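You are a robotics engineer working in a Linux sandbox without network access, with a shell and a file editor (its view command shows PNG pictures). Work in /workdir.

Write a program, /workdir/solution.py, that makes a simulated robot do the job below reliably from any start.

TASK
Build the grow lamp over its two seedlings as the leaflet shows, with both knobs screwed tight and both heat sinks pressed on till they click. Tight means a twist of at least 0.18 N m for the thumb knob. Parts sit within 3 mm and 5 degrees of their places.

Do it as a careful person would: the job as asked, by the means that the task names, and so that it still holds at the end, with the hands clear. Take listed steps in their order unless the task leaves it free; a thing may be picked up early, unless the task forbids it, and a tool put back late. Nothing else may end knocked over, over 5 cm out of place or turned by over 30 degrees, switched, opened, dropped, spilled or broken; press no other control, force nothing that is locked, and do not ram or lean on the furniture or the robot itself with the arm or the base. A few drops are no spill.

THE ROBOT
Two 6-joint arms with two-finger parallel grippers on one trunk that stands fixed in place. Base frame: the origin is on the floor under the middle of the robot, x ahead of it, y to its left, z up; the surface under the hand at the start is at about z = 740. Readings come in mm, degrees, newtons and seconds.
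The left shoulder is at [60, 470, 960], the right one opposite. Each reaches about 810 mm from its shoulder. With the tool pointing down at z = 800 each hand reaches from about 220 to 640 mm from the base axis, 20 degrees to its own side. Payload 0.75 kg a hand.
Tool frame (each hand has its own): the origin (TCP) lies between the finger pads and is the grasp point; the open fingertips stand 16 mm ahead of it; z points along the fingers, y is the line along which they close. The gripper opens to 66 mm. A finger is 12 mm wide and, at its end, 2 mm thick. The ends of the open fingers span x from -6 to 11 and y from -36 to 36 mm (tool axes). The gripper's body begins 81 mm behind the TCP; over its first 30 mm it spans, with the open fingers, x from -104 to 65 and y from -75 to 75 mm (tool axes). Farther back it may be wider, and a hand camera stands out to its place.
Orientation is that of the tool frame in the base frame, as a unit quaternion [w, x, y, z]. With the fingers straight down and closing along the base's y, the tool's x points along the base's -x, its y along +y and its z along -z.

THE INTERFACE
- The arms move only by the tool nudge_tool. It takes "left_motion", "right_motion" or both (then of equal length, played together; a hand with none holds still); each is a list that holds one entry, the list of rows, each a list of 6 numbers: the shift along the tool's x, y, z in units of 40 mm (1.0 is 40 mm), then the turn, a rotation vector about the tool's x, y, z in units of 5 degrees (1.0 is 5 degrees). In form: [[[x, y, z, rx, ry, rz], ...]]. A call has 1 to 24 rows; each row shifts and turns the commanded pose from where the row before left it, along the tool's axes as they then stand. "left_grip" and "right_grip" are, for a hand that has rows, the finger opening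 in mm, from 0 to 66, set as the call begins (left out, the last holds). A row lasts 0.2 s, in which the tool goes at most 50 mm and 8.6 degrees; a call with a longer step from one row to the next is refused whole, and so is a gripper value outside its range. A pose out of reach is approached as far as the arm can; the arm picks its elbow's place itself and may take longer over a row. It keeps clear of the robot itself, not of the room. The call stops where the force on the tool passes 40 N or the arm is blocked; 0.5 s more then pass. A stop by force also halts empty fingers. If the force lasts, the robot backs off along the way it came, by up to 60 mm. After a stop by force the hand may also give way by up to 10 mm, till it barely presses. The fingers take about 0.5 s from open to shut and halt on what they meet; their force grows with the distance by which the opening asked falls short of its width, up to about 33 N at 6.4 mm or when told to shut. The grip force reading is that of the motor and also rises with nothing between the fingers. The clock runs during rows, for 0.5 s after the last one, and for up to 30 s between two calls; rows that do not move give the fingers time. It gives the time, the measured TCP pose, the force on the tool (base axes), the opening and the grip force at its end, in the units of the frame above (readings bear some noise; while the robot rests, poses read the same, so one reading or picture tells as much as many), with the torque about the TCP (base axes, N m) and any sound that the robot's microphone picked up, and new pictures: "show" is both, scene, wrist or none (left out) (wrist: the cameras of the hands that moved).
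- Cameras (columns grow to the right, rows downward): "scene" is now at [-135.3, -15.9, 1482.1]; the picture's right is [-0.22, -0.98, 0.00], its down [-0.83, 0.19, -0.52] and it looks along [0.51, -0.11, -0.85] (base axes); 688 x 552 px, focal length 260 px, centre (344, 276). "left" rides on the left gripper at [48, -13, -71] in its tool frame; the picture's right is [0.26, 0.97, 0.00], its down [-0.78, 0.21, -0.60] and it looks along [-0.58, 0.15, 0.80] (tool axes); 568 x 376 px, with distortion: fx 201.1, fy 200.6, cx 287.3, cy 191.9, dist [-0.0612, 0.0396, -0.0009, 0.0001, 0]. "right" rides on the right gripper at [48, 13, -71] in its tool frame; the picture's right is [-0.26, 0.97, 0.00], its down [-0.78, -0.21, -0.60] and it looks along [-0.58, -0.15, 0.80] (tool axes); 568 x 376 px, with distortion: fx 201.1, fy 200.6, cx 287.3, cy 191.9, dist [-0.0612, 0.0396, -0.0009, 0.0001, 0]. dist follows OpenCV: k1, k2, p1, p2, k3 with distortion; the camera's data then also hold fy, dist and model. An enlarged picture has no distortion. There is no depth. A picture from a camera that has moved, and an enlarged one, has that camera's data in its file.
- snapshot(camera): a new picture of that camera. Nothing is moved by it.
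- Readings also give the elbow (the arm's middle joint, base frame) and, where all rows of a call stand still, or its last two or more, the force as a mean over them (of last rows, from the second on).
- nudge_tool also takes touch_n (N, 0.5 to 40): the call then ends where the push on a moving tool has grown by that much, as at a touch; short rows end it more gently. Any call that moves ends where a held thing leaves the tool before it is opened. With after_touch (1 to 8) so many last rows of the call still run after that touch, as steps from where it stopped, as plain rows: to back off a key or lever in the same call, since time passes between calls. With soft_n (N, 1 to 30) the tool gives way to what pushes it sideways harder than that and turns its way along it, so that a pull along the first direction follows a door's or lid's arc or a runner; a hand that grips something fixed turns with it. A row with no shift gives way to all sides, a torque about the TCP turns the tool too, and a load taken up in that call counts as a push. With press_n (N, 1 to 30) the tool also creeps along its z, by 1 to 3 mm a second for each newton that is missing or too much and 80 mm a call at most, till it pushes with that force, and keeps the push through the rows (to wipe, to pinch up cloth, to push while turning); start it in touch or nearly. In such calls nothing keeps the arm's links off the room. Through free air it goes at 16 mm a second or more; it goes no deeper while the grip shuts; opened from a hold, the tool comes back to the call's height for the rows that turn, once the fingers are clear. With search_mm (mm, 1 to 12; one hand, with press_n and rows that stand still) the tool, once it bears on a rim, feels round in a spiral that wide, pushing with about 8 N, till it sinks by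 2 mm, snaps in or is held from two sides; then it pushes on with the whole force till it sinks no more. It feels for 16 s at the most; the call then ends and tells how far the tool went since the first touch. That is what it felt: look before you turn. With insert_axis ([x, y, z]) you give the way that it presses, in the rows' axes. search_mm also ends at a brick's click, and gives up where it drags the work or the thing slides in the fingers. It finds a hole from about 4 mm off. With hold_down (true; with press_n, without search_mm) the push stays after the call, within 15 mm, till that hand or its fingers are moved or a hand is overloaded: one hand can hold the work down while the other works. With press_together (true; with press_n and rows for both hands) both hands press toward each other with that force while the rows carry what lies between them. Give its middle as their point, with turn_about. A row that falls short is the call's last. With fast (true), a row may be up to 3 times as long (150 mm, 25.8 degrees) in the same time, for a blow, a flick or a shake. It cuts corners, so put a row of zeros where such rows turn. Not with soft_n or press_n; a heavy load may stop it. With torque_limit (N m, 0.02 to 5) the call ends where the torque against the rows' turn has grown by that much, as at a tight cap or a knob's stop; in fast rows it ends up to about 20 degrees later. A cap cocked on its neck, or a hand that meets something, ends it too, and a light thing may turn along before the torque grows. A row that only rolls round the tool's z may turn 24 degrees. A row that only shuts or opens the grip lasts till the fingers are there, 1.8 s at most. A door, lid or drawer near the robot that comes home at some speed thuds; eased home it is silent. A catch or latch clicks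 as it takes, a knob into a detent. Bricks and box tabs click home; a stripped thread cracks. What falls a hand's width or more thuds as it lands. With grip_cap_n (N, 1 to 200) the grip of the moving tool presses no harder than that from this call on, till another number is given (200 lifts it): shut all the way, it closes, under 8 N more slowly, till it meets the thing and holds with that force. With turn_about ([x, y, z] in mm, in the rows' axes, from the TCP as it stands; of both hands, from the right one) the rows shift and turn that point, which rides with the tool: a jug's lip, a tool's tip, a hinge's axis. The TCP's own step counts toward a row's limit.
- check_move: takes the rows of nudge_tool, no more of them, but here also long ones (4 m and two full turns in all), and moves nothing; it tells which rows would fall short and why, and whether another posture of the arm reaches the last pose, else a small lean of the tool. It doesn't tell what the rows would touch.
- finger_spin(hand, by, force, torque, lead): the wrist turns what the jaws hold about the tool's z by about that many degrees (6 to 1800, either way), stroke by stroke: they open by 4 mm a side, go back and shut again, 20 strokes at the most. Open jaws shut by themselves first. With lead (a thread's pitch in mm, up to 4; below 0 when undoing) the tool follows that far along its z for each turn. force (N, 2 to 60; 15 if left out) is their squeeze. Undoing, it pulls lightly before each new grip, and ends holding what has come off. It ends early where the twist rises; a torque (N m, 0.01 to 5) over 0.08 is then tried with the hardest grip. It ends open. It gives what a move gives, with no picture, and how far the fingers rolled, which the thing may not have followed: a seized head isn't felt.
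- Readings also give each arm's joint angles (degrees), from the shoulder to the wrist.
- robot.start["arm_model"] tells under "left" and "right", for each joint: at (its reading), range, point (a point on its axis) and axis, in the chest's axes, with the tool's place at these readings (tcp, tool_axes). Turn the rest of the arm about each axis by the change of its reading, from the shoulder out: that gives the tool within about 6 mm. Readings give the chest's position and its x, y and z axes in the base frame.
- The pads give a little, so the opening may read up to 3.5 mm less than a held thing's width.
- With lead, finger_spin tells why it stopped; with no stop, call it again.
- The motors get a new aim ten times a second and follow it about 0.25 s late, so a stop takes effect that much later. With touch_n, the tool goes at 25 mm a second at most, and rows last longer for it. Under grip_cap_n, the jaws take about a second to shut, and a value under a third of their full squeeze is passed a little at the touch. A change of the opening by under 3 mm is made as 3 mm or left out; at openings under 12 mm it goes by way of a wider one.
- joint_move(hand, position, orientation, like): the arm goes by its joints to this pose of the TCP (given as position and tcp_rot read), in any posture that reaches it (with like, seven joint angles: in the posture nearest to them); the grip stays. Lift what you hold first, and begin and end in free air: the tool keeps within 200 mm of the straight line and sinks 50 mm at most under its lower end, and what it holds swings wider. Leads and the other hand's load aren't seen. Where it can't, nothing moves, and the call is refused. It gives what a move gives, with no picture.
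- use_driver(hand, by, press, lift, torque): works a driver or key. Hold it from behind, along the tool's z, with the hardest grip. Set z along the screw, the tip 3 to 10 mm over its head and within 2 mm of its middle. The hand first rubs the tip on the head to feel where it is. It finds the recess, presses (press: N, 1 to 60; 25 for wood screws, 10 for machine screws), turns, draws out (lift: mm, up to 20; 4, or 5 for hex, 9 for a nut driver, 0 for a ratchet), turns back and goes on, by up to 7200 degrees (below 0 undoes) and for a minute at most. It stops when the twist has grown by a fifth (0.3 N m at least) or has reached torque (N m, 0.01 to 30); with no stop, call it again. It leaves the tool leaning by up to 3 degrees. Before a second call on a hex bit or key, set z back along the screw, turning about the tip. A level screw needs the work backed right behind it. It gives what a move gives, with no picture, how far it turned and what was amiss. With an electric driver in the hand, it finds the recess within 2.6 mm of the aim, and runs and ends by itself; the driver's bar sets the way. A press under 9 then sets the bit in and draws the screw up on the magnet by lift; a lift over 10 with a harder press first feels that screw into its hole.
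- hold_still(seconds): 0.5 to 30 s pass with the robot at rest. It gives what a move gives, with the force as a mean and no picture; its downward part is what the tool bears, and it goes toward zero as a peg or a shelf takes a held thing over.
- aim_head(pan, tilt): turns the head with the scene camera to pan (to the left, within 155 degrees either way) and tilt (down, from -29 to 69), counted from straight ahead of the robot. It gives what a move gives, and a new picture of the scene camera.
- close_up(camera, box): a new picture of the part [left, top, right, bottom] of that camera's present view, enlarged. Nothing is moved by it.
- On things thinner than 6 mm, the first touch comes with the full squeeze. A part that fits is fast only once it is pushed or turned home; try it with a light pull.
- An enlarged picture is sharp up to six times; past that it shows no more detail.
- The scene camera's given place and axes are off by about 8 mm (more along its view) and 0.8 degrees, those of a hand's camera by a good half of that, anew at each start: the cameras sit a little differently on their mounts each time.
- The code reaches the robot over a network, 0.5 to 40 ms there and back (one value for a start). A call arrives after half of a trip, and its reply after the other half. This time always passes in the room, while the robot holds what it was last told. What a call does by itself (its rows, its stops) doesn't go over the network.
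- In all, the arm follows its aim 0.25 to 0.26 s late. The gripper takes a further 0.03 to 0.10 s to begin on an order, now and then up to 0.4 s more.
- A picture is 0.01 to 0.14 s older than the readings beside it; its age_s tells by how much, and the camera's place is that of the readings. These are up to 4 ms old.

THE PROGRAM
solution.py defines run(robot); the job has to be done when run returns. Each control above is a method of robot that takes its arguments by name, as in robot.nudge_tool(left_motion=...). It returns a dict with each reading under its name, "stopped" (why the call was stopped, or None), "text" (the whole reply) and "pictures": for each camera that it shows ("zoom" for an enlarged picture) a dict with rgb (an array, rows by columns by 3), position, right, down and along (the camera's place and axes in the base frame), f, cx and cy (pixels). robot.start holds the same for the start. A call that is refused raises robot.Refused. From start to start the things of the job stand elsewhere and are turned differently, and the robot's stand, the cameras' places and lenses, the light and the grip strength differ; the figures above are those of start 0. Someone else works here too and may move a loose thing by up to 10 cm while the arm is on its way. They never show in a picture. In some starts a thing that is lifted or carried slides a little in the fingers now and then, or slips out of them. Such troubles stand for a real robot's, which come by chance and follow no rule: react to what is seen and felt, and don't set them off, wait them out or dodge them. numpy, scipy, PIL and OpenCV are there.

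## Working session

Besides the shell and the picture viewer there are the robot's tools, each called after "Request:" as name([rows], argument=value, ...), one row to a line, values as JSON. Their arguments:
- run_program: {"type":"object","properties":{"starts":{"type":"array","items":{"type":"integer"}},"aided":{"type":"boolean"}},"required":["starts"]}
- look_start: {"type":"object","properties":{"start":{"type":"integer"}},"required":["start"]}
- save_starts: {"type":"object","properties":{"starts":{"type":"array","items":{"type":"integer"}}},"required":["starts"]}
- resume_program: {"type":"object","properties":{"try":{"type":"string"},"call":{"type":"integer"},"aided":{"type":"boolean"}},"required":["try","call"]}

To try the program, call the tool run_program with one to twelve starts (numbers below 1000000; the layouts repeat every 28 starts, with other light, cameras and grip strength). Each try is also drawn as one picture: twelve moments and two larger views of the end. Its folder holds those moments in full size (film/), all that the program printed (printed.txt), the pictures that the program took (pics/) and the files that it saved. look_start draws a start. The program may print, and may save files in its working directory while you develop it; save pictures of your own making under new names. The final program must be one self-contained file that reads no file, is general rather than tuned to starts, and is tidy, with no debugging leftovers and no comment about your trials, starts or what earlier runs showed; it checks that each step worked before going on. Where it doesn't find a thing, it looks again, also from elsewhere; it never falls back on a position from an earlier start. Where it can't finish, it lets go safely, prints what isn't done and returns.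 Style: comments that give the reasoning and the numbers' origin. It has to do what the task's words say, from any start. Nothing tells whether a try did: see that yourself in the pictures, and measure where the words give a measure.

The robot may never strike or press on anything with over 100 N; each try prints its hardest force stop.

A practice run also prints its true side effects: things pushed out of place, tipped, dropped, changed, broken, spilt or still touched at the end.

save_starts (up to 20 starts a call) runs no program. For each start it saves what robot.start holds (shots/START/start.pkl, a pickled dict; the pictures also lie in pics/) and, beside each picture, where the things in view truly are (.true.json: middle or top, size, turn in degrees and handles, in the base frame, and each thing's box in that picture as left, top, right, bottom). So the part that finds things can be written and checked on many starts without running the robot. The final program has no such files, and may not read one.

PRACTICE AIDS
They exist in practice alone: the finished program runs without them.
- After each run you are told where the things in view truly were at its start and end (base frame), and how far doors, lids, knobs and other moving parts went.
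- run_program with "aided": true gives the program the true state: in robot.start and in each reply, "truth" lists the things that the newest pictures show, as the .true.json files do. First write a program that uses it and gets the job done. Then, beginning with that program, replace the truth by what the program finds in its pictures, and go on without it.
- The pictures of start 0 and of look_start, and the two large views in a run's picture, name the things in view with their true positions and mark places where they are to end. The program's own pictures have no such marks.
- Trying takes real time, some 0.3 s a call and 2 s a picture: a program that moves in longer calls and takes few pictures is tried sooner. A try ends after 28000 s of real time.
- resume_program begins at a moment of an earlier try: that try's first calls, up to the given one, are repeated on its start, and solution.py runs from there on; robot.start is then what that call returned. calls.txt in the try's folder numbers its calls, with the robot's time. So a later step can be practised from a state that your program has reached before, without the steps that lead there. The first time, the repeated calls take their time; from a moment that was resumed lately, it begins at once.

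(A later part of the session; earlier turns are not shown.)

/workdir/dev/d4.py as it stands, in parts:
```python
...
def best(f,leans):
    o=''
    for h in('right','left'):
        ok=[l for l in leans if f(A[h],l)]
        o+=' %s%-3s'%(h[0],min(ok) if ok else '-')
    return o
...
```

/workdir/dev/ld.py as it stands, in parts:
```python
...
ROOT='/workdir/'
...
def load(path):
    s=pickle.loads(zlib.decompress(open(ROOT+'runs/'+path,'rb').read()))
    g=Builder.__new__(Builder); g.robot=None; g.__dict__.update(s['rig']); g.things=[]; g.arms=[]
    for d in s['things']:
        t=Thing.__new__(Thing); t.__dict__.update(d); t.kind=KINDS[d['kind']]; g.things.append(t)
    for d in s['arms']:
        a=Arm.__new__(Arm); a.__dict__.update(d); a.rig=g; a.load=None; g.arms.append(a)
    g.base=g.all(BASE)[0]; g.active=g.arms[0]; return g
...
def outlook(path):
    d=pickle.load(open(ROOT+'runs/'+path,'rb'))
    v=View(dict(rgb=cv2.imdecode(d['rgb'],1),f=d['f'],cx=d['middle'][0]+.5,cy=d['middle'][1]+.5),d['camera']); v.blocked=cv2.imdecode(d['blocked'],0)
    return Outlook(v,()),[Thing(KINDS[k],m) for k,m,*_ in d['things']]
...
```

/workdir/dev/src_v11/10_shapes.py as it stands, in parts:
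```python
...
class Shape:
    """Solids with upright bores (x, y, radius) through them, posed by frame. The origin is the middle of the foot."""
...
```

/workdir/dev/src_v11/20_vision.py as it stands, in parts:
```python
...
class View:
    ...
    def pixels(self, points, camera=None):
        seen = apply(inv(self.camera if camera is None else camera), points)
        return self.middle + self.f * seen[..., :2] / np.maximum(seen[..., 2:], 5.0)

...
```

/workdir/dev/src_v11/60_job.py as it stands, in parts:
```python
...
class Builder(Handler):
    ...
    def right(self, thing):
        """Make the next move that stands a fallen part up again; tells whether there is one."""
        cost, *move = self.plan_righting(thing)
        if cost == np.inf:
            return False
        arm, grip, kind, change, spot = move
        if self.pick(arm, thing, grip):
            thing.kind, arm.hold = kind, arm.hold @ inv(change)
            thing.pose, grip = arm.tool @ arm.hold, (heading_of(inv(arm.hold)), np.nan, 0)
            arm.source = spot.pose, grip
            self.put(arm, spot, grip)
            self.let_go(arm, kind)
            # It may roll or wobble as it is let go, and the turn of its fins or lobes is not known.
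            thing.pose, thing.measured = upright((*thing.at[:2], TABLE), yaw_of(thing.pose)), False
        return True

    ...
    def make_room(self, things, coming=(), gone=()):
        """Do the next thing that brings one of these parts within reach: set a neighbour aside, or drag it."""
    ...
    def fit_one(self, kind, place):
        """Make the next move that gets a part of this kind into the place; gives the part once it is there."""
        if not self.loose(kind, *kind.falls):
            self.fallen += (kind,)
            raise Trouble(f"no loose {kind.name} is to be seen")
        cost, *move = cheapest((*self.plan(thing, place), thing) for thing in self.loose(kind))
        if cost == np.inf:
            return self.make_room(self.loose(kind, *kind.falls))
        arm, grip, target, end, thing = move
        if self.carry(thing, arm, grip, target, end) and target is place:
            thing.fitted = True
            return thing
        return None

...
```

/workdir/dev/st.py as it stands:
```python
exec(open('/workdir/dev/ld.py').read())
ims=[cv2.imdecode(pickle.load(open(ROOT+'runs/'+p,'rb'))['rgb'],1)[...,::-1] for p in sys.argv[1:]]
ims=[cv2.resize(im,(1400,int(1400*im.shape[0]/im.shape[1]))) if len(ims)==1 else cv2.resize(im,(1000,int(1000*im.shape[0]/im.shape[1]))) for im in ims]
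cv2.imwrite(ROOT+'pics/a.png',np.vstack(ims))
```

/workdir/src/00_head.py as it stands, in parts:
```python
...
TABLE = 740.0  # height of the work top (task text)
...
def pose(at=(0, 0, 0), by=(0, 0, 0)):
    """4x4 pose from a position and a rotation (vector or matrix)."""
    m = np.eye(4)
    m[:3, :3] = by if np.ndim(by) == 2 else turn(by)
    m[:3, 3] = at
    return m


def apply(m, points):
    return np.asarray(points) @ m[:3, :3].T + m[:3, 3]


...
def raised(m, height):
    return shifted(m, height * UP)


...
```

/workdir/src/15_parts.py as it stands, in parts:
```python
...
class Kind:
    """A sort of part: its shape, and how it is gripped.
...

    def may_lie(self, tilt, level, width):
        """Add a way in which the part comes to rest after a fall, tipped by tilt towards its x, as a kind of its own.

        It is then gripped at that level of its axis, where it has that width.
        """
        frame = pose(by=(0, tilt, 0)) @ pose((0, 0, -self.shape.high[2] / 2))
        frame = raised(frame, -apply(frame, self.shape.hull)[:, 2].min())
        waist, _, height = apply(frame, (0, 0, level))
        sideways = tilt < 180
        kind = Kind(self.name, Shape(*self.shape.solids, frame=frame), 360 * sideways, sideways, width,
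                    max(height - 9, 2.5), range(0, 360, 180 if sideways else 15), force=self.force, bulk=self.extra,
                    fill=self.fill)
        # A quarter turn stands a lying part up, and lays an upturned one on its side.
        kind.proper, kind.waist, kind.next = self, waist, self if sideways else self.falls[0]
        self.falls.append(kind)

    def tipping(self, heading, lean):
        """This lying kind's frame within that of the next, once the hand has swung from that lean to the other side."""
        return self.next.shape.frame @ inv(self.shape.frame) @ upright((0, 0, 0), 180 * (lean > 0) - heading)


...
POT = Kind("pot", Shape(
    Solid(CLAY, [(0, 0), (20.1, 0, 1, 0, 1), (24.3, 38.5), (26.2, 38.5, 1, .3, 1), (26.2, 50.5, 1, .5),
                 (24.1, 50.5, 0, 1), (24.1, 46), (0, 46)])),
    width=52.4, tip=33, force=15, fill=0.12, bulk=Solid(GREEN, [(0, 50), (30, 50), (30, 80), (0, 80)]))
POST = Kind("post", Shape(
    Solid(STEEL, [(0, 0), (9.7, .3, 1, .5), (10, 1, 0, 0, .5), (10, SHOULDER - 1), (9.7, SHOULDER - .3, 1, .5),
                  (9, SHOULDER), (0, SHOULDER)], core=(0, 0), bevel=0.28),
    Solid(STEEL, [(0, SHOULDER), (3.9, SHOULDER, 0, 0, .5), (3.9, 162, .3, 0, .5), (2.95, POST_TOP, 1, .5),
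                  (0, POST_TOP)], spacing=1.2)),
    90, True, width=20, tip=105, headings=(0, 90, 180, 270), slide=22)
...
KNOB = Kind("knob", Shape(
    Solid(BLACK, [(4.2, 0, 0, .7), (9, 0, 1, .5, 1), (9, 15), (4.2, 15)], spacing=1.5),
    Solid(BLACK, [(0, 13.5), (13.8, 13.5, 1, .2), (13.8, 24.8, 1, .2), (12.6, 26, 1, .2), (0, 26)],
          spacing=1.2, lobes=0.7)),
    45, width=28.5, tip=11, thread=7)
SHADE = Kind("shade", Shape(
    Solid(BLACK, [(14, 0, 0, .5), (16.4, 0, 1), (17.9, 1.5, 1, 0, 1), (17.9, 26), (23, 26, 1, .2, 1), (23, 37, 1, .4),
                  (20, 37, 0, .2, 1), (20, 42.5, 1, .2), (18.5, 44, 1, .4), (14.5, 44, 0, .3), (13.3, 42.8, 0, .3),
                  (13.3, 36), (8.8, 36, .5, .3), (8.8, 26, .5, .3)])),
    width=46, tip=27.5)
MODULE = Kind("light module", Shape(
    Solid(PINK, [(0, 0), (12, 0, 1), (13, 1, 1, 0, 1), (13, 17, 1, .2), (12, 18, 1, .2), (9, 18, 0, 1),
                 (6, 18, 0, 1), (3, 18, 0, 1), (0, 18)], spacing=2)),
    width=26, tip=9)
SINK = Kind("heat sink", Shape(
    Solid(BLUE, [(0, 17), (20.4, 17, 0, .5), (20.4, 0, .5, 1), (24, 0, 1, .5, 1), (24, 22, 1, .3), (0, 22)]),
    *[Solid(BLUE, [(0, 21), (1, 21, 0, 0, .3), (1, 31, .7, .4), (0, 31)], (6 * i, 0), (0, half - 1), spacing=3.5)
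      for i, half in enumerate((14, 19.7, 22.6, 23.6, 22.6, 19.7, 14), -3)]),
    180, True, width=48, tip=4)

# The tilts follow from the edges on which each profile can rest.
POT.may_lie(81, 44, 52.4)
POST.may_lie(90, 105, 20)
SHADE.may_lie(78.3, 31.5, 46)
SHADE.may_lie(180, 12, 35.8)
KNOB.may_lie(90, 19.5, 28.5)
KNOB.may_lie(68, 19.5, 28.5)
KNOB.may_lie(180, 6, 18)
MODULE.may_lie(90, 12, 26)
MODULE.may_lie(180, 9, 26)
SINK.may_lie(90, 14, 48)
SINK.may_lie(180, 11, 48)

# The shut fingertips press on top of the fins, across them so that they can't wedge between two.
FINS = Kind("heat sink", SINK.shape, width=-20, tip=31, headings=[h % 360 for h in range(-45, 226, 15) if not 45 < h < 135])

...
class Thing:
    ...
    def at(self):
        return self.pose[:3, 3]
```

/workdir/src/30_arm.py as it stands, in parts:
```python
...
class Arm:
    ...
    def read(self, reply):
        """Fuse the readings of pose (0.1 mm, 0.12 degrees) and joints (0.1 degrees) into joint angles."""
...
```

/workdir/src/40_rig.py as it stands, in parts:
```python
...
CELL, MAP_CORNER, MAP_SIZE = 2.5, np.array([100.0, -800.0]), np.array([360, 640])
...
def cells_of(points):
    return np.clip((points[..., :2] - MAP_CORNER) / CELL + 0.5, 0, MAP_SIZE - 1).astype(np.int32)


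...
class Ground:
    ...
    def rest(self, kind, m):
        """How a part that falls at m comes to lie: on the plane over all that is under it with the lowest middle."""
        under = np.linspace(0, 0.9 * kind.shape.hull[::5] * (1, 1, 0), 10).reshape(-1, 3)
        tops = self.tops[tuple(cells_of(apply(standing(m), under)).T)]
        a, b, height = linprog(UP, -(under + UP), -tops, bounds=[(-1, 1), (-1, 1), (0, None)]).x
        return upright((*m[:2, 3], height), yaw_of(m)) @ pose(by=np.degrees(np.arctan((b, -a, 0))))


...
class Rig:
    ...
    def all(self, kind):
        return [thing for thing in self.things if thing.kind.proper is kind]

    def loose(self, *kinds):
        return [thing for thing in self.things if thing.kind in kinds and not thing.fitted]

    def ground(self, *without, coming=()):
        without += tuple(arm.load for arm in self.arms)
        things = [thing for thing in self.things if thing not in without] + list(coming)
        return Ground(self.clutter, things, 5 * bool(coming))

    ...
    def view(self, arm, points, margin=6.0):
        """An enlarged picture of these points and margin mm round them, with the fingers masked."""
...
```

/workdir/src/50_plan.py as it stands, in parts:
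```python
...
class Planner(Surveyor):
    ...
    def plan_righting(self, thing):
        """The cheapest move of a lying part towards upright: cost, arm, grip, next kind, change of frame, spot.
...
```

Request:
run_program(starts=[78,79,81,82], aided=true)

```text
start 78: the program ran to its end; ended at 3119 s after 707 calls; force stops 0; side effects: gl pot1 on the floor; picture: runs/039_start78/film.png
truly, at the start (base frame, mm): lamp base middle [445.0, 92.0, 759.0], turned -92.0 degrees; pot saucer middle [304.0, 100.0, 757.0], turned -85.0 degrees; lamp bar middle [604.0, 91.0, 747.0], turned -90.0 degrees; square post middle [520.0, 376.0, 832.0], turned -125.0 degrees; seedling pot middle [394.0, 374.0, 780.0], turned 68.0 degrees; lamp shade middle [580.0, -238.0, 762.0], turned -90.0 degrees; light module middle [425.0, -94.0, 749.0], turned 93.0 degrees; square post middle [574.0, 338.0, 832.0], turned -125.0 degrees; seedling pot middle [305.0, 292.0, 780.0], turned -54.0 degrees; lamp shade middle [617.0, -163.0, 762.0], turned 80.0 degrees; light module middle [488.0, -162.0, 749.0], turned 19.0 degrees; thumb knob middle [363.0, -128.0, 753.0], turned -135.0 degrees; heat sink middle [283.0, -49.0, 755.0], turned -81.0 degrees; thumb knob middle [526.0, -110.0, 753.0], turned 3.0 degrees; heat sink middle [288.0, -170.0, 755.0], turned -84.0 degrees; filter cartridge middle [325.0, -302.0, 756.0], turned 90.0 degrees
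truly, at the end (base frame, mm): lamp base middle [445.0, 92.0, 759.0], turned -92.0 degrees; pot saucer middle [445.0, 92.0, 771.0], turned -92.0 degrees; lamp bar middle [571.0, 156.0, 747.0], turned -86.0 degrees; square post middle [299.0, 22.0, 822.0], turned -151.0 degrees; seedling pot middle [446.0, 144.0, 798.0], turned 79.0 degrees; lamp shade middle [580.0, -238.0, 762.0], turned -90.0 degrees; light module middle [425.0, -94.0, 749.0], turned 93.0 degrees; square post middle [517.0, 234.0, 750.0], turned 179.0 degrees; seedling pot middle [66.0, 310.0, 27.0], turned 81.0 degrees; lamp shade middle [617.0, -163.0, 762.0], turned 80.0 degrees; light module middle [488.0, -162.0, 749.0], turned 19.0 degrees; thumb knob middle [363.0, -128.0, 753.0], turned -135.0 degrees; heat sink middle [283.0, -49.0, 755.0], turned -81.0 degrees; thumb knob middle [526.0, -110.0, 753.0], turned 3.0 degrees; heat sink middle [288.0, -170.0, 755.0], turned -84.0 degrees; post holder middle [547.0, 357.0, 754.0], turned -125.0 degrees
Mishap: the saucer slipped out of the fingers
Mishap: forced drop
Mishap: no loose pot is to be seen
Mishap: forced drop
Mishap: no loose pot is to be seen
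Mishap: no grip reaches the pot
drops 0 mounted 2
FAILED Trouble('no loose pot is to be seen')

start 79: the program ran to its end; ended at 1090 s after 341 calls; force stops 0; side effects: none; picture: runs/039_start79/film.png
truly, at the start (base frame, mm): lamp base middle [445.0, 41.0, 759.0], turned -84.0 degrees; pot saucer middle [325.0, 60.0, 757.0], turned -90.0 degrees; lamp bar middle [603.0, 47.0, 747.0], turned -91.0 degrees; square post middle [548.0, 263.0, 832.0], turned -61.0 degrees; seedling pot middle [347.0, 312.0, 780.0], turned -143.0 degrees; lamp shade middle [530.0, -159.0, 762.0], turned 116.0 degrees; light module middle [338.0, 240.0, 749.0], turned 36.0 degrees; square post middle [605.0, 295.0, 832.0], turned -61.0 degrees; seedling pot middle [459.0, 343.0, 780.0], turned -21.0 degrees; lamp shade middle [626.0, -251.0, 762.0], turned -14.0 degrees; light module middle [257.0, -34.0, 749.0], turned 74.0 degrees; thumb knob middle [501.0, -234.0, 753.0], turned -90.0 degrees; heat sink middle [299.0, -101.0, 755.0], turned 125.0 degrees; thumb knob middle [419.0, -140.0, 753.0], turned -97.0 degrees; heat sink middle [391.0, -228.0, 755.0], turned -21.0 degrees; filter cartridge middle [325.0, -352.0, 756.0], turned 90.0 degrees
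truly, at the end (base frame, mm): lamp base middle [445.0, 41.0, 759.0], turned -84.0 degrees; pot saucer middle [446.0, 41.0, 771.0], turned -84.0 degrees; lamp bar middle [574.0, 77.0, 747.0], turned -83.0 degrees; square post middle [548.0, 263.0, 832.0], turned -61.0 degrees; seedling pot middle [396.0, 406.0, 766.0], turned -140.0 degrees; lamp shade middle [530.0, -159.0, 762.0], turned 116.0 degrees; light module middle [304.0, 226.0, 749.0], turned 61.0 degrees; square post middle [605.0, 295.0, 832.0], turned -61.0 degrees; seedling pot middle [441.0, 93.0, 798.0], turned -163.0 degrees; lamp shade middle [626.0, -251.0, 762.0], turned -14.0 degrees; light module middle [257.0, -34.0, 749.0], turned 74.0 degrees; thumb knob middle [501.0, -234.0, 753.0], turned -90.0 degrees; heat sink middle [299.0, -101.0, 755.0], turned 125.0 degrees; thumb knob middle [419.0, -140.0, 753.0], turned -97.0 degrees; heat sink middle [391.0, -228.0, 755.0], turned -21.0 degrees; float ring middle [315.0, -455.0, 747.0], turned 90.0 degrees
truly, parts that move: brown carton right bottom flap turns from 90 (shut) to 0 (open) degrees: -0 at the start, -0 to -0 on the way, -0 at the end
Mishap: forced drop
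Mishap: forced drop
Mishap: no grip reaches the pot
Mishap: no grip reaches the pot
Mishap: no loose pot is to be seen
Mishap: no loose pot is to be seen
drops 0 mounted 2
FAILED Trouble('no loose pot is to be seen')

start 81: the program ran to its end; ended at 1365 s after 741 calls; force stops 0; side effects: gl knob0 on the floor; gl post0 was dropped, not set down; gl pot1 was dropped, not set down; gl bar was dropped, not set down; picture: runs/039_start81/film.png
truly, at the start (base frame, mm): lamp base middle [438.0, -152.0, 759.0], turned -90.0 degrees; pot saucer middle [325.0, -90.0, 757.0], turned -90.0 degrees; lamp bar middle [545.0, -69.0, 747.0], turned -92.0 degrees; square post middle [502.0, 118.0, 832.0], turned -95.0 degrees; seedling pot middle [502.0, 191.0, 780.0], turned 73.0 degrees; lamp shade middle [583.0, -305.0, 762.0], turned 86.0 degrees; light module middle [264.0, 66.0, 749.0], turned -175.0 degrees; square post middle [568.0, 112.0, 832.0], turned -95.0 degrees; seedling pot middle [343.0, 73.0, 780.0], turned -48.0 degrees; lamp shade middle [623.0, -420.0, 762.0], turned -122.0 degrees; light module middle [409.0, -324.0, 749.0], turned 37.0 degrees; thumb knob middle [468.0, -337.0, 753.0], turned -30.0 degrees; heat sink middle [503.0, -412.0, 755.0], turned 98.0 degrees; thumb knob middle [322.0, -397.0, 753.0], turned 49.0 degrees; heat sink middle [294.0, -262.0, 755.0], turned 176.0 degrees; filter cartridge middle [325.0, -502.0, 756.0], turned 90.0 degrees
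truly, at the end (base frame, mm): 
truly, parts that move: brown carton back bottom flap turns from 90 (shut) to 0 (open) degrees: 0 at the start, 0 to 0 on the way, 0 at the end
Mishap: forced drop
Mishap: forced drop
Mishap: forced drop
Mishap: forced drop
Mishap: forced drop
Mishap: forced drop
Mishap: forced drop
drops 0 mounted 6

start 82: the program ran to its end; ended at 2314 s after 571 calls; force stops 0; side effects: none; picture: runs/039_start82/film.png
truly, at the start (base frame, mm): lamp base middle [435.0, 108.0, 759.0], turned -87.0 degrees; pot saucer middle [313.0, 110.0, 757.0], turned -91.0 degrees; lamp bar middle [541.0, 76.0, 747.0], turned -89.0 degrees; square post middle [521.0, 310.0, 832.0], turned -69.0 degrees; seedling pot middle [318.0, 379.0, 780.0], turned -116.0 degrees; lamp shade middle [403.0, -79.0, 762.0], turned 6.0 degrees; light module middle [267.0, 255.0, 749.0], turned 145.0 degrees; square post middle [583.0, 334.0, 832.0], turned -69.0 degrees; seedling pot middle [434.0, 340.0, 780.0], turned 122.0 degrees; lamp shade middle [284.0, -150.0, 762.0], turned 13.0 degrees; light module middle [414.0, -242.0, 749.0], turned -121.0 degrees; thumb knob middle [631.0, -133.0, 753.0], turned 66.0 degrees; heat sink middle [532.0, -133.0, 755.0], turned 128.0 degrees; thumb knob middle [441.0, -192.0, 753.0], turned 173.0 degrees; heat sink middle [328.0, -41.0, 755.0], turned 175.0 degrees; filter cartridge middle [325.0, -302.0, 756.0], turned 90.0 degrees
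truly, at the end (base frame, mm): lamp base middle [435.0, 108.0, 759.0], turned -87.0 degrees; pot saucer middle [436.0, 108.0, 771.0], turned -87.0 degrees; lamp bar middle [558.0, 117.0, 747.0], turned -95.0 degrees; square post middle [287.0, 122.0, 750.0], turned 99.0 degrees; seedling pot middle [334.0, 455.0, 767.0], turned -105.0 degrees; lamp shade middle [403.0, -79.0, 762.0], turned 6.0 degrees; light module middle [267.0, 255.0, 749.0], turned 145.0 degrees; square post middle [583.0, 334.0, 832.0], turned -69.0 degrees; seedling pot middle [434.0, 160.0, 798.0], turned -129.0 degrees; lamp shade middle [284.0, -150.0, 762.0], turned 13.0 degrees; light module middle [414.0, -242.0, 749.0], turned -121.0 degrees; heat sink middle [532.0, -133.0, 755.0], turned 128.0 degrees; thumb knob middle [441.0, -192.0, 753.0], turned 173.0 degrees; heat sink middle [328.0, -41.0, 755.0], turned 175.0 degrees; green tape gun middle [448.0, 514.0, 769.0], turned 2.0 degrees; brown carton right bottom flap middle [335.0, 680.0, 744.0], turned to -0.0 degrees (shut 90.0, open 0.0)
truly, parts that move: brown carton right bottom flap turns from 90 (shut) to 0 (open) degrees: -0 at the start, -0 to -0 on the way, -0 at the end
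Mishap: the saucer slipped out of the fingers
Mishap: forced drop
Mishap: no grip reaches the pot
Mishap: no grip reaches the pot
Mishap: no loose pot is to be seen
Mishap: forced drop
drops 1 mounted 2
FAILED Trouble('the post slipped out of the fingers')
```

```bash
cd /workdir; for s in 78 79; do echo == $s; grep -v 'fit#' runs/039_start$s/out.txt | grep -E 'stock#|TROUBLE|mount|END|pick|DROPPED|LANDED|plan_righting|put|!!' | grep -v 'gone () new ()' | grep -v 'stock#[12] ' | cut -c1-210 | head -48; done
```

```text
== 78
  47   102 mount saucer place[445  92 754]
  47   102   pick L saucer[306  99 740] (270,0,0)
  54   124   put L place[445  92 754] (270,0,0)
  55   126     !! nudge_tool stopped in row 6 (left hand): the held thing left the tool; the commanded pose is now the measured one []
  55   126     TROUBLE the saucer slipped out of the fingers
  65   135       stock#3 gone () new (saucer[311  98 739]) missing ()
  65   135   pick L saucer[311  98 739] (270,0,0)
  73   153   put L place[445  92 754] (270,0,0)
 105   196       stock#4 gone () new (bar[570 157 740]) missing ()
 105   196 mount pot place[444 146 757]
 105   196   pick L pot[304 288 740] (330,0,0)
 112   211   put L place[444 146 757] (240,0,0)
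 114   214     !! nudge_tool None ['heard: thud']
 115   216     !! nudge_tool None ['heard: thud, thud']
 115   216     DROPPED pot [317. 281. 841.]
 115   216     TROUBLE forced drop
 127   256       stock#6 gone () new (pot/81[216 162 740]) missing ()
 128   256   LANDED [([394.0, 374.0, 780.0], 0), ([66.0, 310.0, 27.0], 81)] thinks (pot[391 369 740],pot/81[216 162 740])
 128   256   plan_righting pot/81[216 162 740] -> (6.71,L,(0,10,0),pot/81,[0. 0. 0.],spot[300 160 740])
 128   256   pick L pot/81[216 162 740] (0,10,0)
 148   360       stock#10 gone () new (pot/81[217 162 740]) missing ()
 148   360   plan_righting pot/81[217 162 740] -> (6.70,L,(0,10,0),pot/81,[0. 0. 0.],spot[300 160 740])
 148   360   pick L pot/81[217 162 740] (0,10,0)
 171   471       stock#15 gone () new (pot/81[219  71 740]) missing ()
 171   471   plan_righting pot/81[219  71 740] -> (6.60,L,(0,10,0),pot/81,[0. 0. 0.],spot[300 160 740])
 171   471   pick L pot/81[219  71 740] (0,10,0)
 191   572       stock#19 gone () new (pot/81[219  39 740]) missing ()
 191   572   plan_righting pot/81[219  39 740] -> (6.57,L,(0,10,0),pot/81,[0. 0. 0.],spot[300 160 740])
 191   572   pick L pot/81[219  39 740] (0,10,0)
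 214   716       stock#24 gone () new (pot[ 223 -432  740]) missing ()
 214   716   pick L pot[391 369 740] (315,0,0)
 222   738   put L place[444 146 757] (240,0,0)
 240   761 mount pot place[443  40 758]
 240   761   pick R pot[ 223 -432  740] (165,15,0)
 299  1044       stock#40 gone () new (pot/81[512 350 767]) missing ()
 299  1044   plan_righting pot/81[512 350 767] -> (inf)
 299  1044       pick L post[569 335 750] (270,0,0)
 307  1074       put L spot[300  20 740] (270,0,0)
 309  1076         !! nudge_tool None ['heard: thud']
 310  1078         DROPPED post [566. 313. 877.]
 310  1078         TROUBLE forced drop
 322  1120       stock#42 gone () new (post/90[518 255 740]) missing ()
 323  1120   LANDED [([520.0, 376.0, 832.0], 0), ([517.0, 234.0, 750.0], 90)] thinks (post[515 372 750],post/90[518 255 740])
 323  1120   plan_righting pot/81[512 350 767] -> (5.00,L,(0,0,0),pot/81,[0. 0. 0.],spot[300 160 740])
 323  1120   pick L pot/81[512 350 767] (0,0,0)
 337  1189       stock#45 gone () new (pot[221 153 740]) missing ()
 337  1189   plan_righting post/90[518 255 740] -> (inf)
 337  1189   pick L pot[221 153 740] (0,0,0)
== 79
  46    97 mount saucer place[446  39 754]
  46    97   pick L saucer[327  58 740] (270,0,0)
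  53   119   put L place[446  39 754] (270,0,0)
  56   124     DROPPED saucer [465.  49. 847.]
  56   124     TROUBLE forced drop
  66   133       stock#3 gone () new (saucer[465  46 762]) missing ()
  67   133   LANDED [([465.0, 49.0, 778.0], 0)] thinks (saucer[465  46 762])
  67   133   pick L saucer[465  46 762] (270,0,0)
  74   150   put L place[446  39 754] (270,0,0)
 123   214       stock#4 gone () new (bar[576  75 740]) missing ()
 123   214 mount pot place[442  90 758]
 123   214   pick L pot[346 308 740] (330,0,0)
 131   231   put L place[442  90 758] (225,0,0)
 133   234     !! nudge_tool None ['heard: thud']
 134   236     DROPPED pot [415. 244. 854.]
 134   236     TROUBLE forced drop
 144   244       stock#5 gone (light module[339 238 740]) new (pot/81[411 393 740],light module[305 224 740]) missing ()
 145   244   LANDED [([396.0, 406.0, 766.0], 81), ([459.0, 343.0, 780.0], 0)] thinks (pot[457 339 740],pot/81[411 393 740])
 145   244   plan_righting pot/81[411 393 740] -> (inf)
 145   244   pick L pot[457 339 740] (105,0,0)
 152   273   put L place[442  90 758] (225,0,0)
 171   303 mount pot place[453 -14 757]
 171   303   plan_righting pot/81[411 393 740] -> (inf)
 171   303     TROUBLE no grip reaches the pot
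 186   366       stock#8 gone () new (pot/81[399 384 740]) missing ()
 186   366   plan_righting pot/81[399 384 740] -> (inf)
 186   366     TROUBLE no grip reaches the pot
 262   702       stock#30 gone () new (pot/81[ 210 -188  740]) missing ()
 262   702   plan_righting pot/81[ 210 -188  740] -> (16.56,R,(0,-40,0),pot,[23.6  0.  21.8],spot[340 160 740])
 262   702   pick R pot/81[ 210 -188  740] (0,-40,0)
 341  1090   TROUBLE no loose pot is to be seen
 341  1090 END no loose pot is to be seen
```

```bash
cd /workdir; for s in 82 81; do echo == $s; grep -v 'fit#' runs/039_start$s/out.txt | grep -E 'stock#|TROUBLE|mount|END|DROPPED|LANDED|plan_righting' | grep -v 'gone () new ()' | grep -v 'stock#[12] ' | cut -c1-200 | head -44; done; python3 dev/st.py 039_start79/stock_5.pkl; cp pics/a.png pics/b.png; ls runs/039_start82/ | grep cp_
```

```text
== 82
  47    99 mount saucer place[434 107 754]
  55   122     TROUBLE the saucer slipped out of the fingers
  65   130       stock#3 gone () new (saucer[311 109 740]) missing ()
 106   194       stock#4 gone () new (bar[557 117 740]) missing ()
 106   194 mount pot place[433 158 758]
 117   216     DROPPED pot [408. 305. 859.]
 117   216     TROUBLE forced drop
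 127   224       stock#5 gone () new (pot/81[348 456 740]) missing ()
 128   224   LANDED [([334.0, 455.0, 767.0], 81), ([435.0, 341.0, 780.0], 0)] thinks (pot[434 344 740],pot/81[348 456 740])
 128   224   plan_righting pot/81[348 456 740] -> (inf)
 153   279 mount pot place[437  55 758]
 153   279   plan_righting pot/81[348 456 740] -> (inf)
 153   279     TROUBLE no grip reaches the pot
 165   324       stock#7 gone () new (pot/81[ 215 -111  740]) missing ()
 165   324   plan_righting pot/81[ 215 -111  740] -> (8.25,R,(0,15,0),pot/81,[0. 0. 0.],spot[ 360 -180  740])
 180   396       stock#9 gone () new (pot/81[220  88 740]) missing ()
 180   396   plan_righting pot/81[220  88 740] -> (inf)
 180   396     TROUBLE no grip reaches the pot
 196   473       stock#12 gone () new (pot/81[ 211 -134  740]) missing ()
 196   473   plan_righting pot/81[ 211 -134  740] -> (7.27,R,(180,0,0),pot/81,[0. 0. 0.],spot[ 360 -180  740])
 220   617       stock#17 gone () new (pot[342 423 740]) missing ()
 237   709       stock#21 gone () new (pot[ 217 -143  740]) missing ()
 252   780       stock#23 gone () new (pot[221  87 740]) missing ()
 265   835       stock#25 gone () new (pot/81[ 215 -111  740]) missing ()
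 265   835   plan_righting pot/81[ 215 -111  740] -> (8.25,R,(0,15,0),pot/81,[0. 0. 0.],spot[ 360 -180  740])
 289   965       stock#30 gone () new (pot[342 423 740]) missing ()
 306  1050       stock#34 gone () new (pot/81[ 215 -111  740]) missing ()
 306  1050   plan_righting pot/81[ 215 -111  740] -> (8.25,R,(0,15,0),pot/81,[0. 0. 0.],spot[ 360 -180  740])
 330  1188       stock#39 gone () new (pot[344 425 740]) missing ()
 347  1267       stock#43 gone () new (pot/81[ 215 -113  740]) missing ()
 347  1267   plan_righting pot/81[ 215 -113  740] -> (8.25,R,(0,15,0),pot/81,[0. 0. 0.],spot[ 360 -180  740])
 368  1388       stock#47 gone () new (pot/81[ 215 -111  740]) missing ()
 368  1388   plan_righting pot/81[ 215 -111  740] -> (8.25,R,(0,15,0),pot/81,[0. 0. 0.],spot[ 360 -180  740])
 392  1529       stock#52 gone () new (pot[343 424 740]) missing ()
 412  1634       stock#57 gone () new (pot[342 424 740]) missing ()
 432  1742       stock#62 gone () new (pot[353 448 740]) missing ()
 452  1852       stock#67 gone () new (pot/81[209  60 740]) missing ()
 452  1852   plan_righting pot/81[209  60 740] -> (16.46,L,(180,35,0),pot,[23.6  0.  21.8],spot[300 340 740])
 507  2150       stock#82 gone () new (pot/81[547 325 769]) missing ()
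 507  2150   plan_righting pot/81[547 325 769] -> (inf)
 518  2180         DROPPED post [498. 258. 883.]
 518  2180         TROUBLE forced drop
 528  2188       stock#83 gone () new (post/90[412 313 740]) missing ()
 529  2188   LANDED [([412.0, 309.0, 750.0], 90), ([583.0, 334.0, 832.0], 0)] thinks (post[587 338 750],post/90[412 313 740])
== 81
  49    96 mount saucer place[ 439 -153  754]
  59   123     DROPPED saucer [ 464. -104.  831.]
  59   123     TROUBLE forced drop
  69   132       stock#3 gone () new (saucer[ 481 -102  763]) missing ()
  70   132   LANDED [([489.0, -101.0, 776.0], 30)] thinks (saucer[ 481 -102  763])
 110   198       stock#4 gone () new (bar[ 567 -105  740]) missing ()
 110   198 mount pot place[ 439 -100  758]
 122   223     DROPPED pot [389.  34. 845.]
 122   223     TROUBLE forced drop
 132   232       stock#5 gone () new (pot[394  32 740]) missing ()
 133   232   LANDED [([502.0, 191.0, 780.0], 0), ([394.0, 32.0, 780.0], 0)] thinks (pot[504 190 740],pot[394  32 740])
 159   274 mount pot place[ 438 -205  757]
 172   306     DROPPED pot [506. 194. 862.]
 172   306     TROUBLE forced drop
 182   315       stock#6 gone () new (pot/81[544 172 738]) missing ()
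 183   315   LANDED [([543.0, 156.0, 767.0], 80), ([440.0, -100.0, 798.0], 0)] thinks (pot[ 440 -101  757],pot/81[544 172 738])
 183   315   plan_righting pot/81[544 172 738] -> (inf)
 194   355         DROPPED post [480. 102. 832.]
 194   355         TROUBLE forced drop
 203   362       stock#7 gone () new (post/90[375  96 740]) missing ()
 204   362   LANDED [([374.0, 96.0, 750.0], 90), ([569.0, 110.0, 832.0], 0)] thinks (post[571 110 750],post/90[375  96 740])
 204   362   plan_righting pot/81[544 172 738] -> (inf)
 204   362   plan_righting post/90[375  96 740] -> (18.27,L,(180,40,0),post,[10.   0.  82.2],spot[280 140 740])
 214   404       stock#8 gone () new (post/90[376  96 740]) missing ()
 214   404   plan_righting pot/81[544 172 738] -> (inf)
 214   404   plan_righting post/90[376  96 740] -> (18.26,L,(180,40,0),post,[10.   0.  82.2],spot[280 140 740])
 233   461   plan_righting pot/81[544 172 738] -> (inf)
 254   495   plan_righting pot/81[544 172 738] -> (6.98,L,(0,0,0),pot/81,[0. 0. 0.],spot[360 160 740])
 264   507       stock#9 gone () new (pot/81[543 173 740]) missing ()
 264   507   plan_righting pot/81[543 173 740] -> (8.81,L,(180,0,0),pot/81,[0. 0. 0.],spot[420  60 740])
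 286   555   plan_righting pot/81[422  59 740] -> (17.68,L,(180,40,0),pot,[23.6  0.  21.8],spot[360 160 740])
 296   565       stock#10 gone () new (pot/81[422  59 740]) missing ()
 296   565   plan_righting pot/81[422  59 740] -> (17.68,L,(180,40,0),pot,[23.6  0.  21.8],spot[360 160 740])
 396   728 mount post place[441 -35 754]
 406   748     DROPPED post [364.  -2. 828.]
 406   748     TROUBLE forced drop
 415   755       stock#11 gone (knob[ 281 -142  740]) new (post/90[ 335 -119  741]) missing (knob)
 441   850   LANDED [] thinks (post[281 141 740],post/90[ 335 -119  741])
 441   850   plan_righting post/90[ 335 -119  741] -> (9.05,R,(180,5,0),post/90,[0. 0. 0.],spot[400  40 740])
 460   878   plan_righting post/90[402  42 740] -> (18.04,L,(180,40,0),post,[10.   0.  82.2],spot[340 100 740])
 507   958 mount post place[ 436 -271  756]
 521   979     DROPPED post [344.  54. 921.]
 521   979     TROUBLE forced drop
 532   989       stock#22 gone () new (post/90[284 -39 740]) missing (knob)
cp_0.bin
cp_1.bin
cp_2.bin
```

View /workdir/pics/b.png

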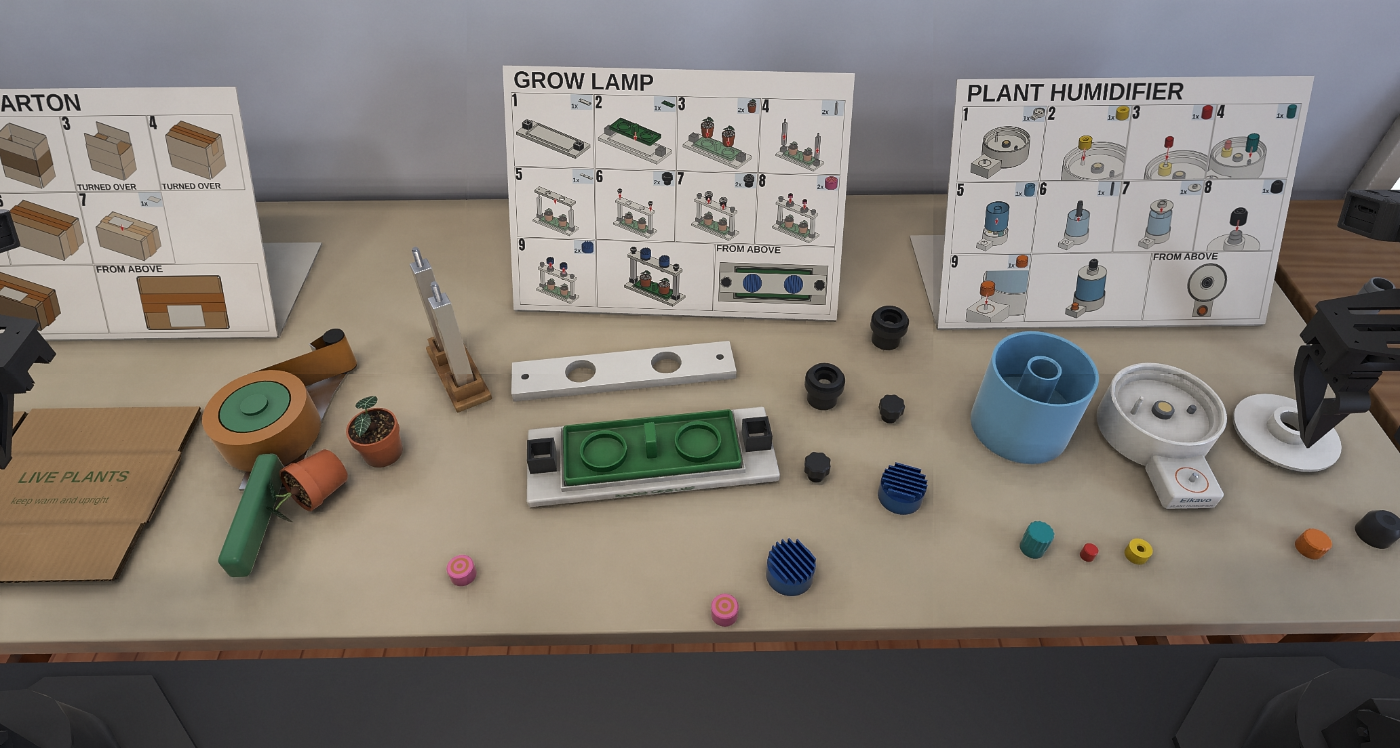

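```bash
cd /workdir; for f in runs/0[23]*_start*/out.txt; do if grep -q 'slipped out' $f; then grep -v 'fit#' $f | awk -v f=$(dirname ${f#runs/}) '/DROPPED/{d=1} /pick /{pk=$0} /held thing left/{row=$0} /TROUBLE the .* slipped/{split(pk,a,"pick "); match(row,/row [0-9]+/); r=substr(row,RSTART,RLENGTH); printf "%s n=%s %s | %s | ",f,$1,a[2],r; want=1; row=""} want&&/stock#/{sub(/.*stock#[0-9]+ /,""); print substr($0,1,110); want=0} END{if(want)print ""}'; fi; done | cut -c1-200 | head -70
```

```text
023_start3 n=172 L bar[565 129 740] (180,10,0) | row 8 | gone () new (bar[554 131 740]) missing ()
024_start0 n=398 L knob[303   2 741] (240,0,0) | row 15 | gone () new () missing (knob)
024_start6 n=61 L saucer[315 183 740] (270,0,0) | row 5 | gone () new (saucer[316 183 740]) missing ()
028_start12 n=101 L pot[364 296 740] (330,0,0) | row 7 | gone () new () missing (pot)
029_start47 n=236 R bar[578 -25 740] (0,15,90) | row 7 | gone () new () missing (bar)
030_start58 n=356 L bar[578  -8 740] (180,20,115) | row 3 | gone () new () missing (bar)
031_start42 n=686 R shade[ 494 -213  740] (330,5,0) |  | gone () new (shade[356  -6 740]) missing ()
031_start57 n=78 L pot[310 213 740] (315,0,0) | row 7 | gone () new () missing (pot)
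035_start61 n=787 R heat sink[ 542 -418  740] (210,20,0) | row 10 | gone () new () missing (heat sink)
035_start65 n=126 L pot[448 379 740] (30,5,0) | row 9 | gone (light module[377 413 740]) new (pot/81[347 301 740]) missing (light module)
035_start65 n=254 L post[544 339 750] (270,0,0) | row 7 | gone () new () missing (post,light module)
036_start68 n=129 L pot[362 297 740] (330,0,0) | row 8 | gone () new (pot[392 288 740]) missing ()
037_start82 n=218 L bar[554 116 740] (180,10,0) | row 5 | gone () new (bar[559 114 740]) missing ()
038_start80 n=107 L pot[400 361 740] (15,0,0) | row 5 | gone () new (pot[410 369 740]) missing ()
038_start80 n=125 L pot[410 369 740] (15,0,0) | row 5 | gone () new (pot[404 371 740]) missing ()
039_start78 n=55 L saucer[306  99 740] (270,0,0) | row 6 | gone () new (saucer[311  98 739]) missing ()
039_start82 n=55 L saucer[311 112 740] (270,0,0) | row 6 | gone () new (saucer[311 109 740]) missing ()
039_start82 n=571 R post/90[281 138 740] (180,40,0) | row 7 | 
```

```bash
cd /workdir; cat > dev/lp.py <<'E'
import sys; sys.path.insert(0,'/workdir/dev')
from ld import *
ims=[]
for run_,cp,st in (('039_start79',2,5),('039_start82',2,5),('039_start81',2,6)):
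    g=load('%s/cp_%d.bin'%(run_,cp)); o,things=outlook('%s/stock_%d.pkl'%(run_,st))
    t=next(t for t in things if t.kind is POT.falls[0]); c=o.view.pixels(t.at[None])[0].astype(int)
    im=o.view.rgb[max(c[1]-110,0):c[1]+90,max(c[0]-130,0):c[0]+130]; im=cv2.resize(im,(520,400),interpolation=cv2.INTER_CUBIC)[...,::-1]
    g.things=things; tops=g.ground(t).tops-TABLE; m=np.dstack([tops*2]*3).clip(0,255).astype(np.uint8)
    m[tuple(cells_of(apply(t.pose,t.kind.shape.hull)).T)]=(0,0,255); i,j=cells_of(t.at)
    m=cv2.resize(m[i-40:i+40,j-52:j+52][::-1,::-1],(520,400),interpolation=cv2.INTER_NEAREST)
    ims.append(np.vstack([im,m]))
cv2.imwrite(ROOT+'pics/a.png',np.hstack(ims))
E
python3 dev/lp.py
```

```text
(no output)
```

View /workdir/pics/a.png

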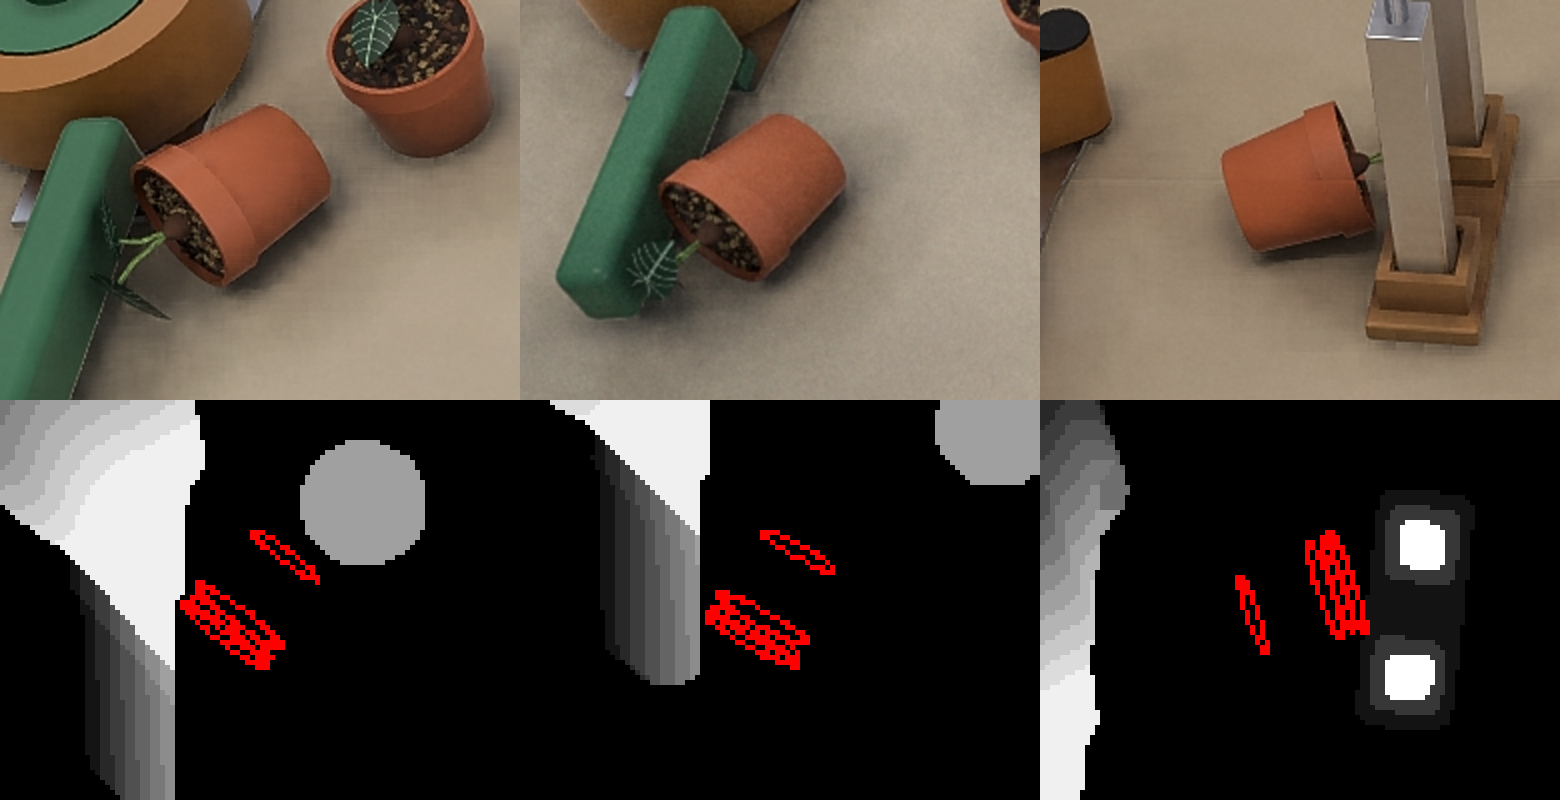

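```bash
cd /workdir; python3 - <<'E'
def sub(f,a,b,n=1):
    s=open(f).read(); assert s.count(a)==n,(f,a,s.count(a)); open(f,'w').write(s.replace(a,b))
s=open('src/15_parts.py').read()
a=s.index('    def may_lie('); b=s.index('    def tipping(')
s=s[:a]+'''    def may_lie(self, tilt, *holds):
        """Add a way in which the part comes to rest after a fall, tipped by tilt towards its x.

        Each hold is a level of its axis and its width there. It makes a kind of its own; the first is the best.
        """
        frame = pose(by=(0, tilt, 0)) @ pose((0, 0, -self.shape.high[2] / 2))
        frame = raised(frame, -apply(frame, self.shape.hull)[:, 2].min())
        sideways, twins = tilt < 180, []
        for level, width in holds:
            waist, _, height = apply(frame, (0, 0, level))
            kind = Kind(self.name, Shape(*self.shape.solids, frame=frame), 360 * sideways, sideways, width,
                        max(height - 9, 2.5), range(0, 360, 180 if sideways else 15), force=self.force,
                        bulk=self.extra, fill=self.fill)
            # A quarter turn stands a lying part up, and lays an upturned one on its side.
            kind.proper, kind.waist, kind.twins, kind.next = self, waist, twins, self if sideways else self.falls[0]
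            twins.append(kind)
        self.falls.append(twins[0])

'''+s[b:]
a=s.index('# The tilts follow'); b=s.index('# The shut fingertips')
s=s[:a]+'''# The tilts follow from the edges on which each profile can rest.
# A part that rolls against something meets it with its wide end, so there is a hold at the narrow end too.
POT.may_lie(81, (44, 52.4), (9, 42.8))
POST.may_lie(90, (105, 20), (50, 20))
SHADE.may_lie(78.3, (31.5, 46), (10, 35.8))
SHADE.may_lie(180, (12, 35.8))
KNOB.may_lie(90, (19.5, 28.5))
KNOB.may_lie(68, (19.5, 28.5))
KNOB.may_lie(180, (6, 18))
MODULE.may_lie(90, (12, 26))
MODULE.may_lie(180, (9, 26))
SINK.may_lie(90, (14, 48))
SINK.may_lie(180, (11, 48))

'''+s[b:]
open('src/15_parts.py','w').write(s)
sub('src/60_job.py','''        cost, *move = self.plan_righting(thing)
        if cost == np.inf:
            return False
''','''        for thing.kind in thing.kind.twins:
            cost, *move = self.plan_righting(thing)
            if cost < np.inf:
                break
        else:
            return False
''')
sub('src/60_job.py','''        if not self.loose(kind, *kind.falls):
''','''        things = [thing for thing in self.all(kind) if not thing.fitted]
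        if not things:
''')
sub('src/60_job.py','self.make_room(self.loose(kind, *kind.falls))','self.make_room(things)')
E
grep -n 'KINDS\b.*=\|KINDS.update\|^KEY' dev/wrap.py; cat > dev/lp2.py <<'E'
import sys; sys.path.insert(0,'/workdir/dev')
from ld import *
for run_,cp,st in (('039_start79',2,5),('039_start82',2,5),('039_start81',2,6)):
    g=load('%s/cp_%d.bin'%(run_,cp)); o,things=outlook('%s/stock_%d.pkl'%(run_,st))
    t=next(t for t in things if t.kind is POT.falls[0]); g.things=things
    if run_!='039_start81': g.things=[x for x in things if x.kind is not POT]
    for t.kind in t.kind.twins:
        r=g.plan_righting(t); print(run_,t.kind.width,r[0],r[2:3],len(r)>3 and r[3] is POT)
    print('front',[100+2.5*np.argmax(g.table[:,cells_of(np.array([0,y]))[1]]) for y in (-300,0,300)])
import re
for f in sorted(glob.glob(ROOT+'runs/03[4-6]_start*/cp_0.bin')):
    g=load(f[len(ROOT)+5:]); d=CELL*ndimage.distance_transform_edt(g.table)
    print(f.split('/')[-2],min(round(d[tuple(cells_of(t.at))]) for t in g.things),end='; ')
E
python3 dev/lp2.py
```

```text
6:KINDS={k.name:k for k in (BASE,SAUCER,BAR,POST,POT,SHADE,MODULE,KNOB,SINK,HOLDER)}
7:KINDS.update({'%s/%d'%(k.name,round(tilt_of(f.shape.frame))):f for k in list(KINDS.values()) for f in k.falls})
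8:KEY={k:n for n,k in KINDS.items()}
039_start79 52.4 inf () False
039_start79 42.8 inf () False
front [np.float64(240.0), np.float64(240.0), np.float64(240.0)]
039_start82 52.4 inf () False
039_start82 42.8 inf () False
front [np.float64(225.0), np.float64(227.5), np.float64(230.0)]
039_start81 52.4 inf () False
039_start81 42.8 inf () False
front [np.float64(237.5), np.float64(240.0), np.float64(242.5)]
034_start13 25; 034_start20 78; 034_start25 28; 034_start8 40; 035_start39 52; 035_start43 20; 035_start57 58; 035_start61 65; 035_start62 60; 035_start63 68; 035_start64 40; 035_start65 38; 036_start66 68; 036_start67 55; 036_start68 78; 036_start69 22; 036_start70 48; 036_start71 20; 036_start72 62; 036_start73 85; 036_start74 62; 036_start75 75; 036_start76 72; 036_start77 42; 
```

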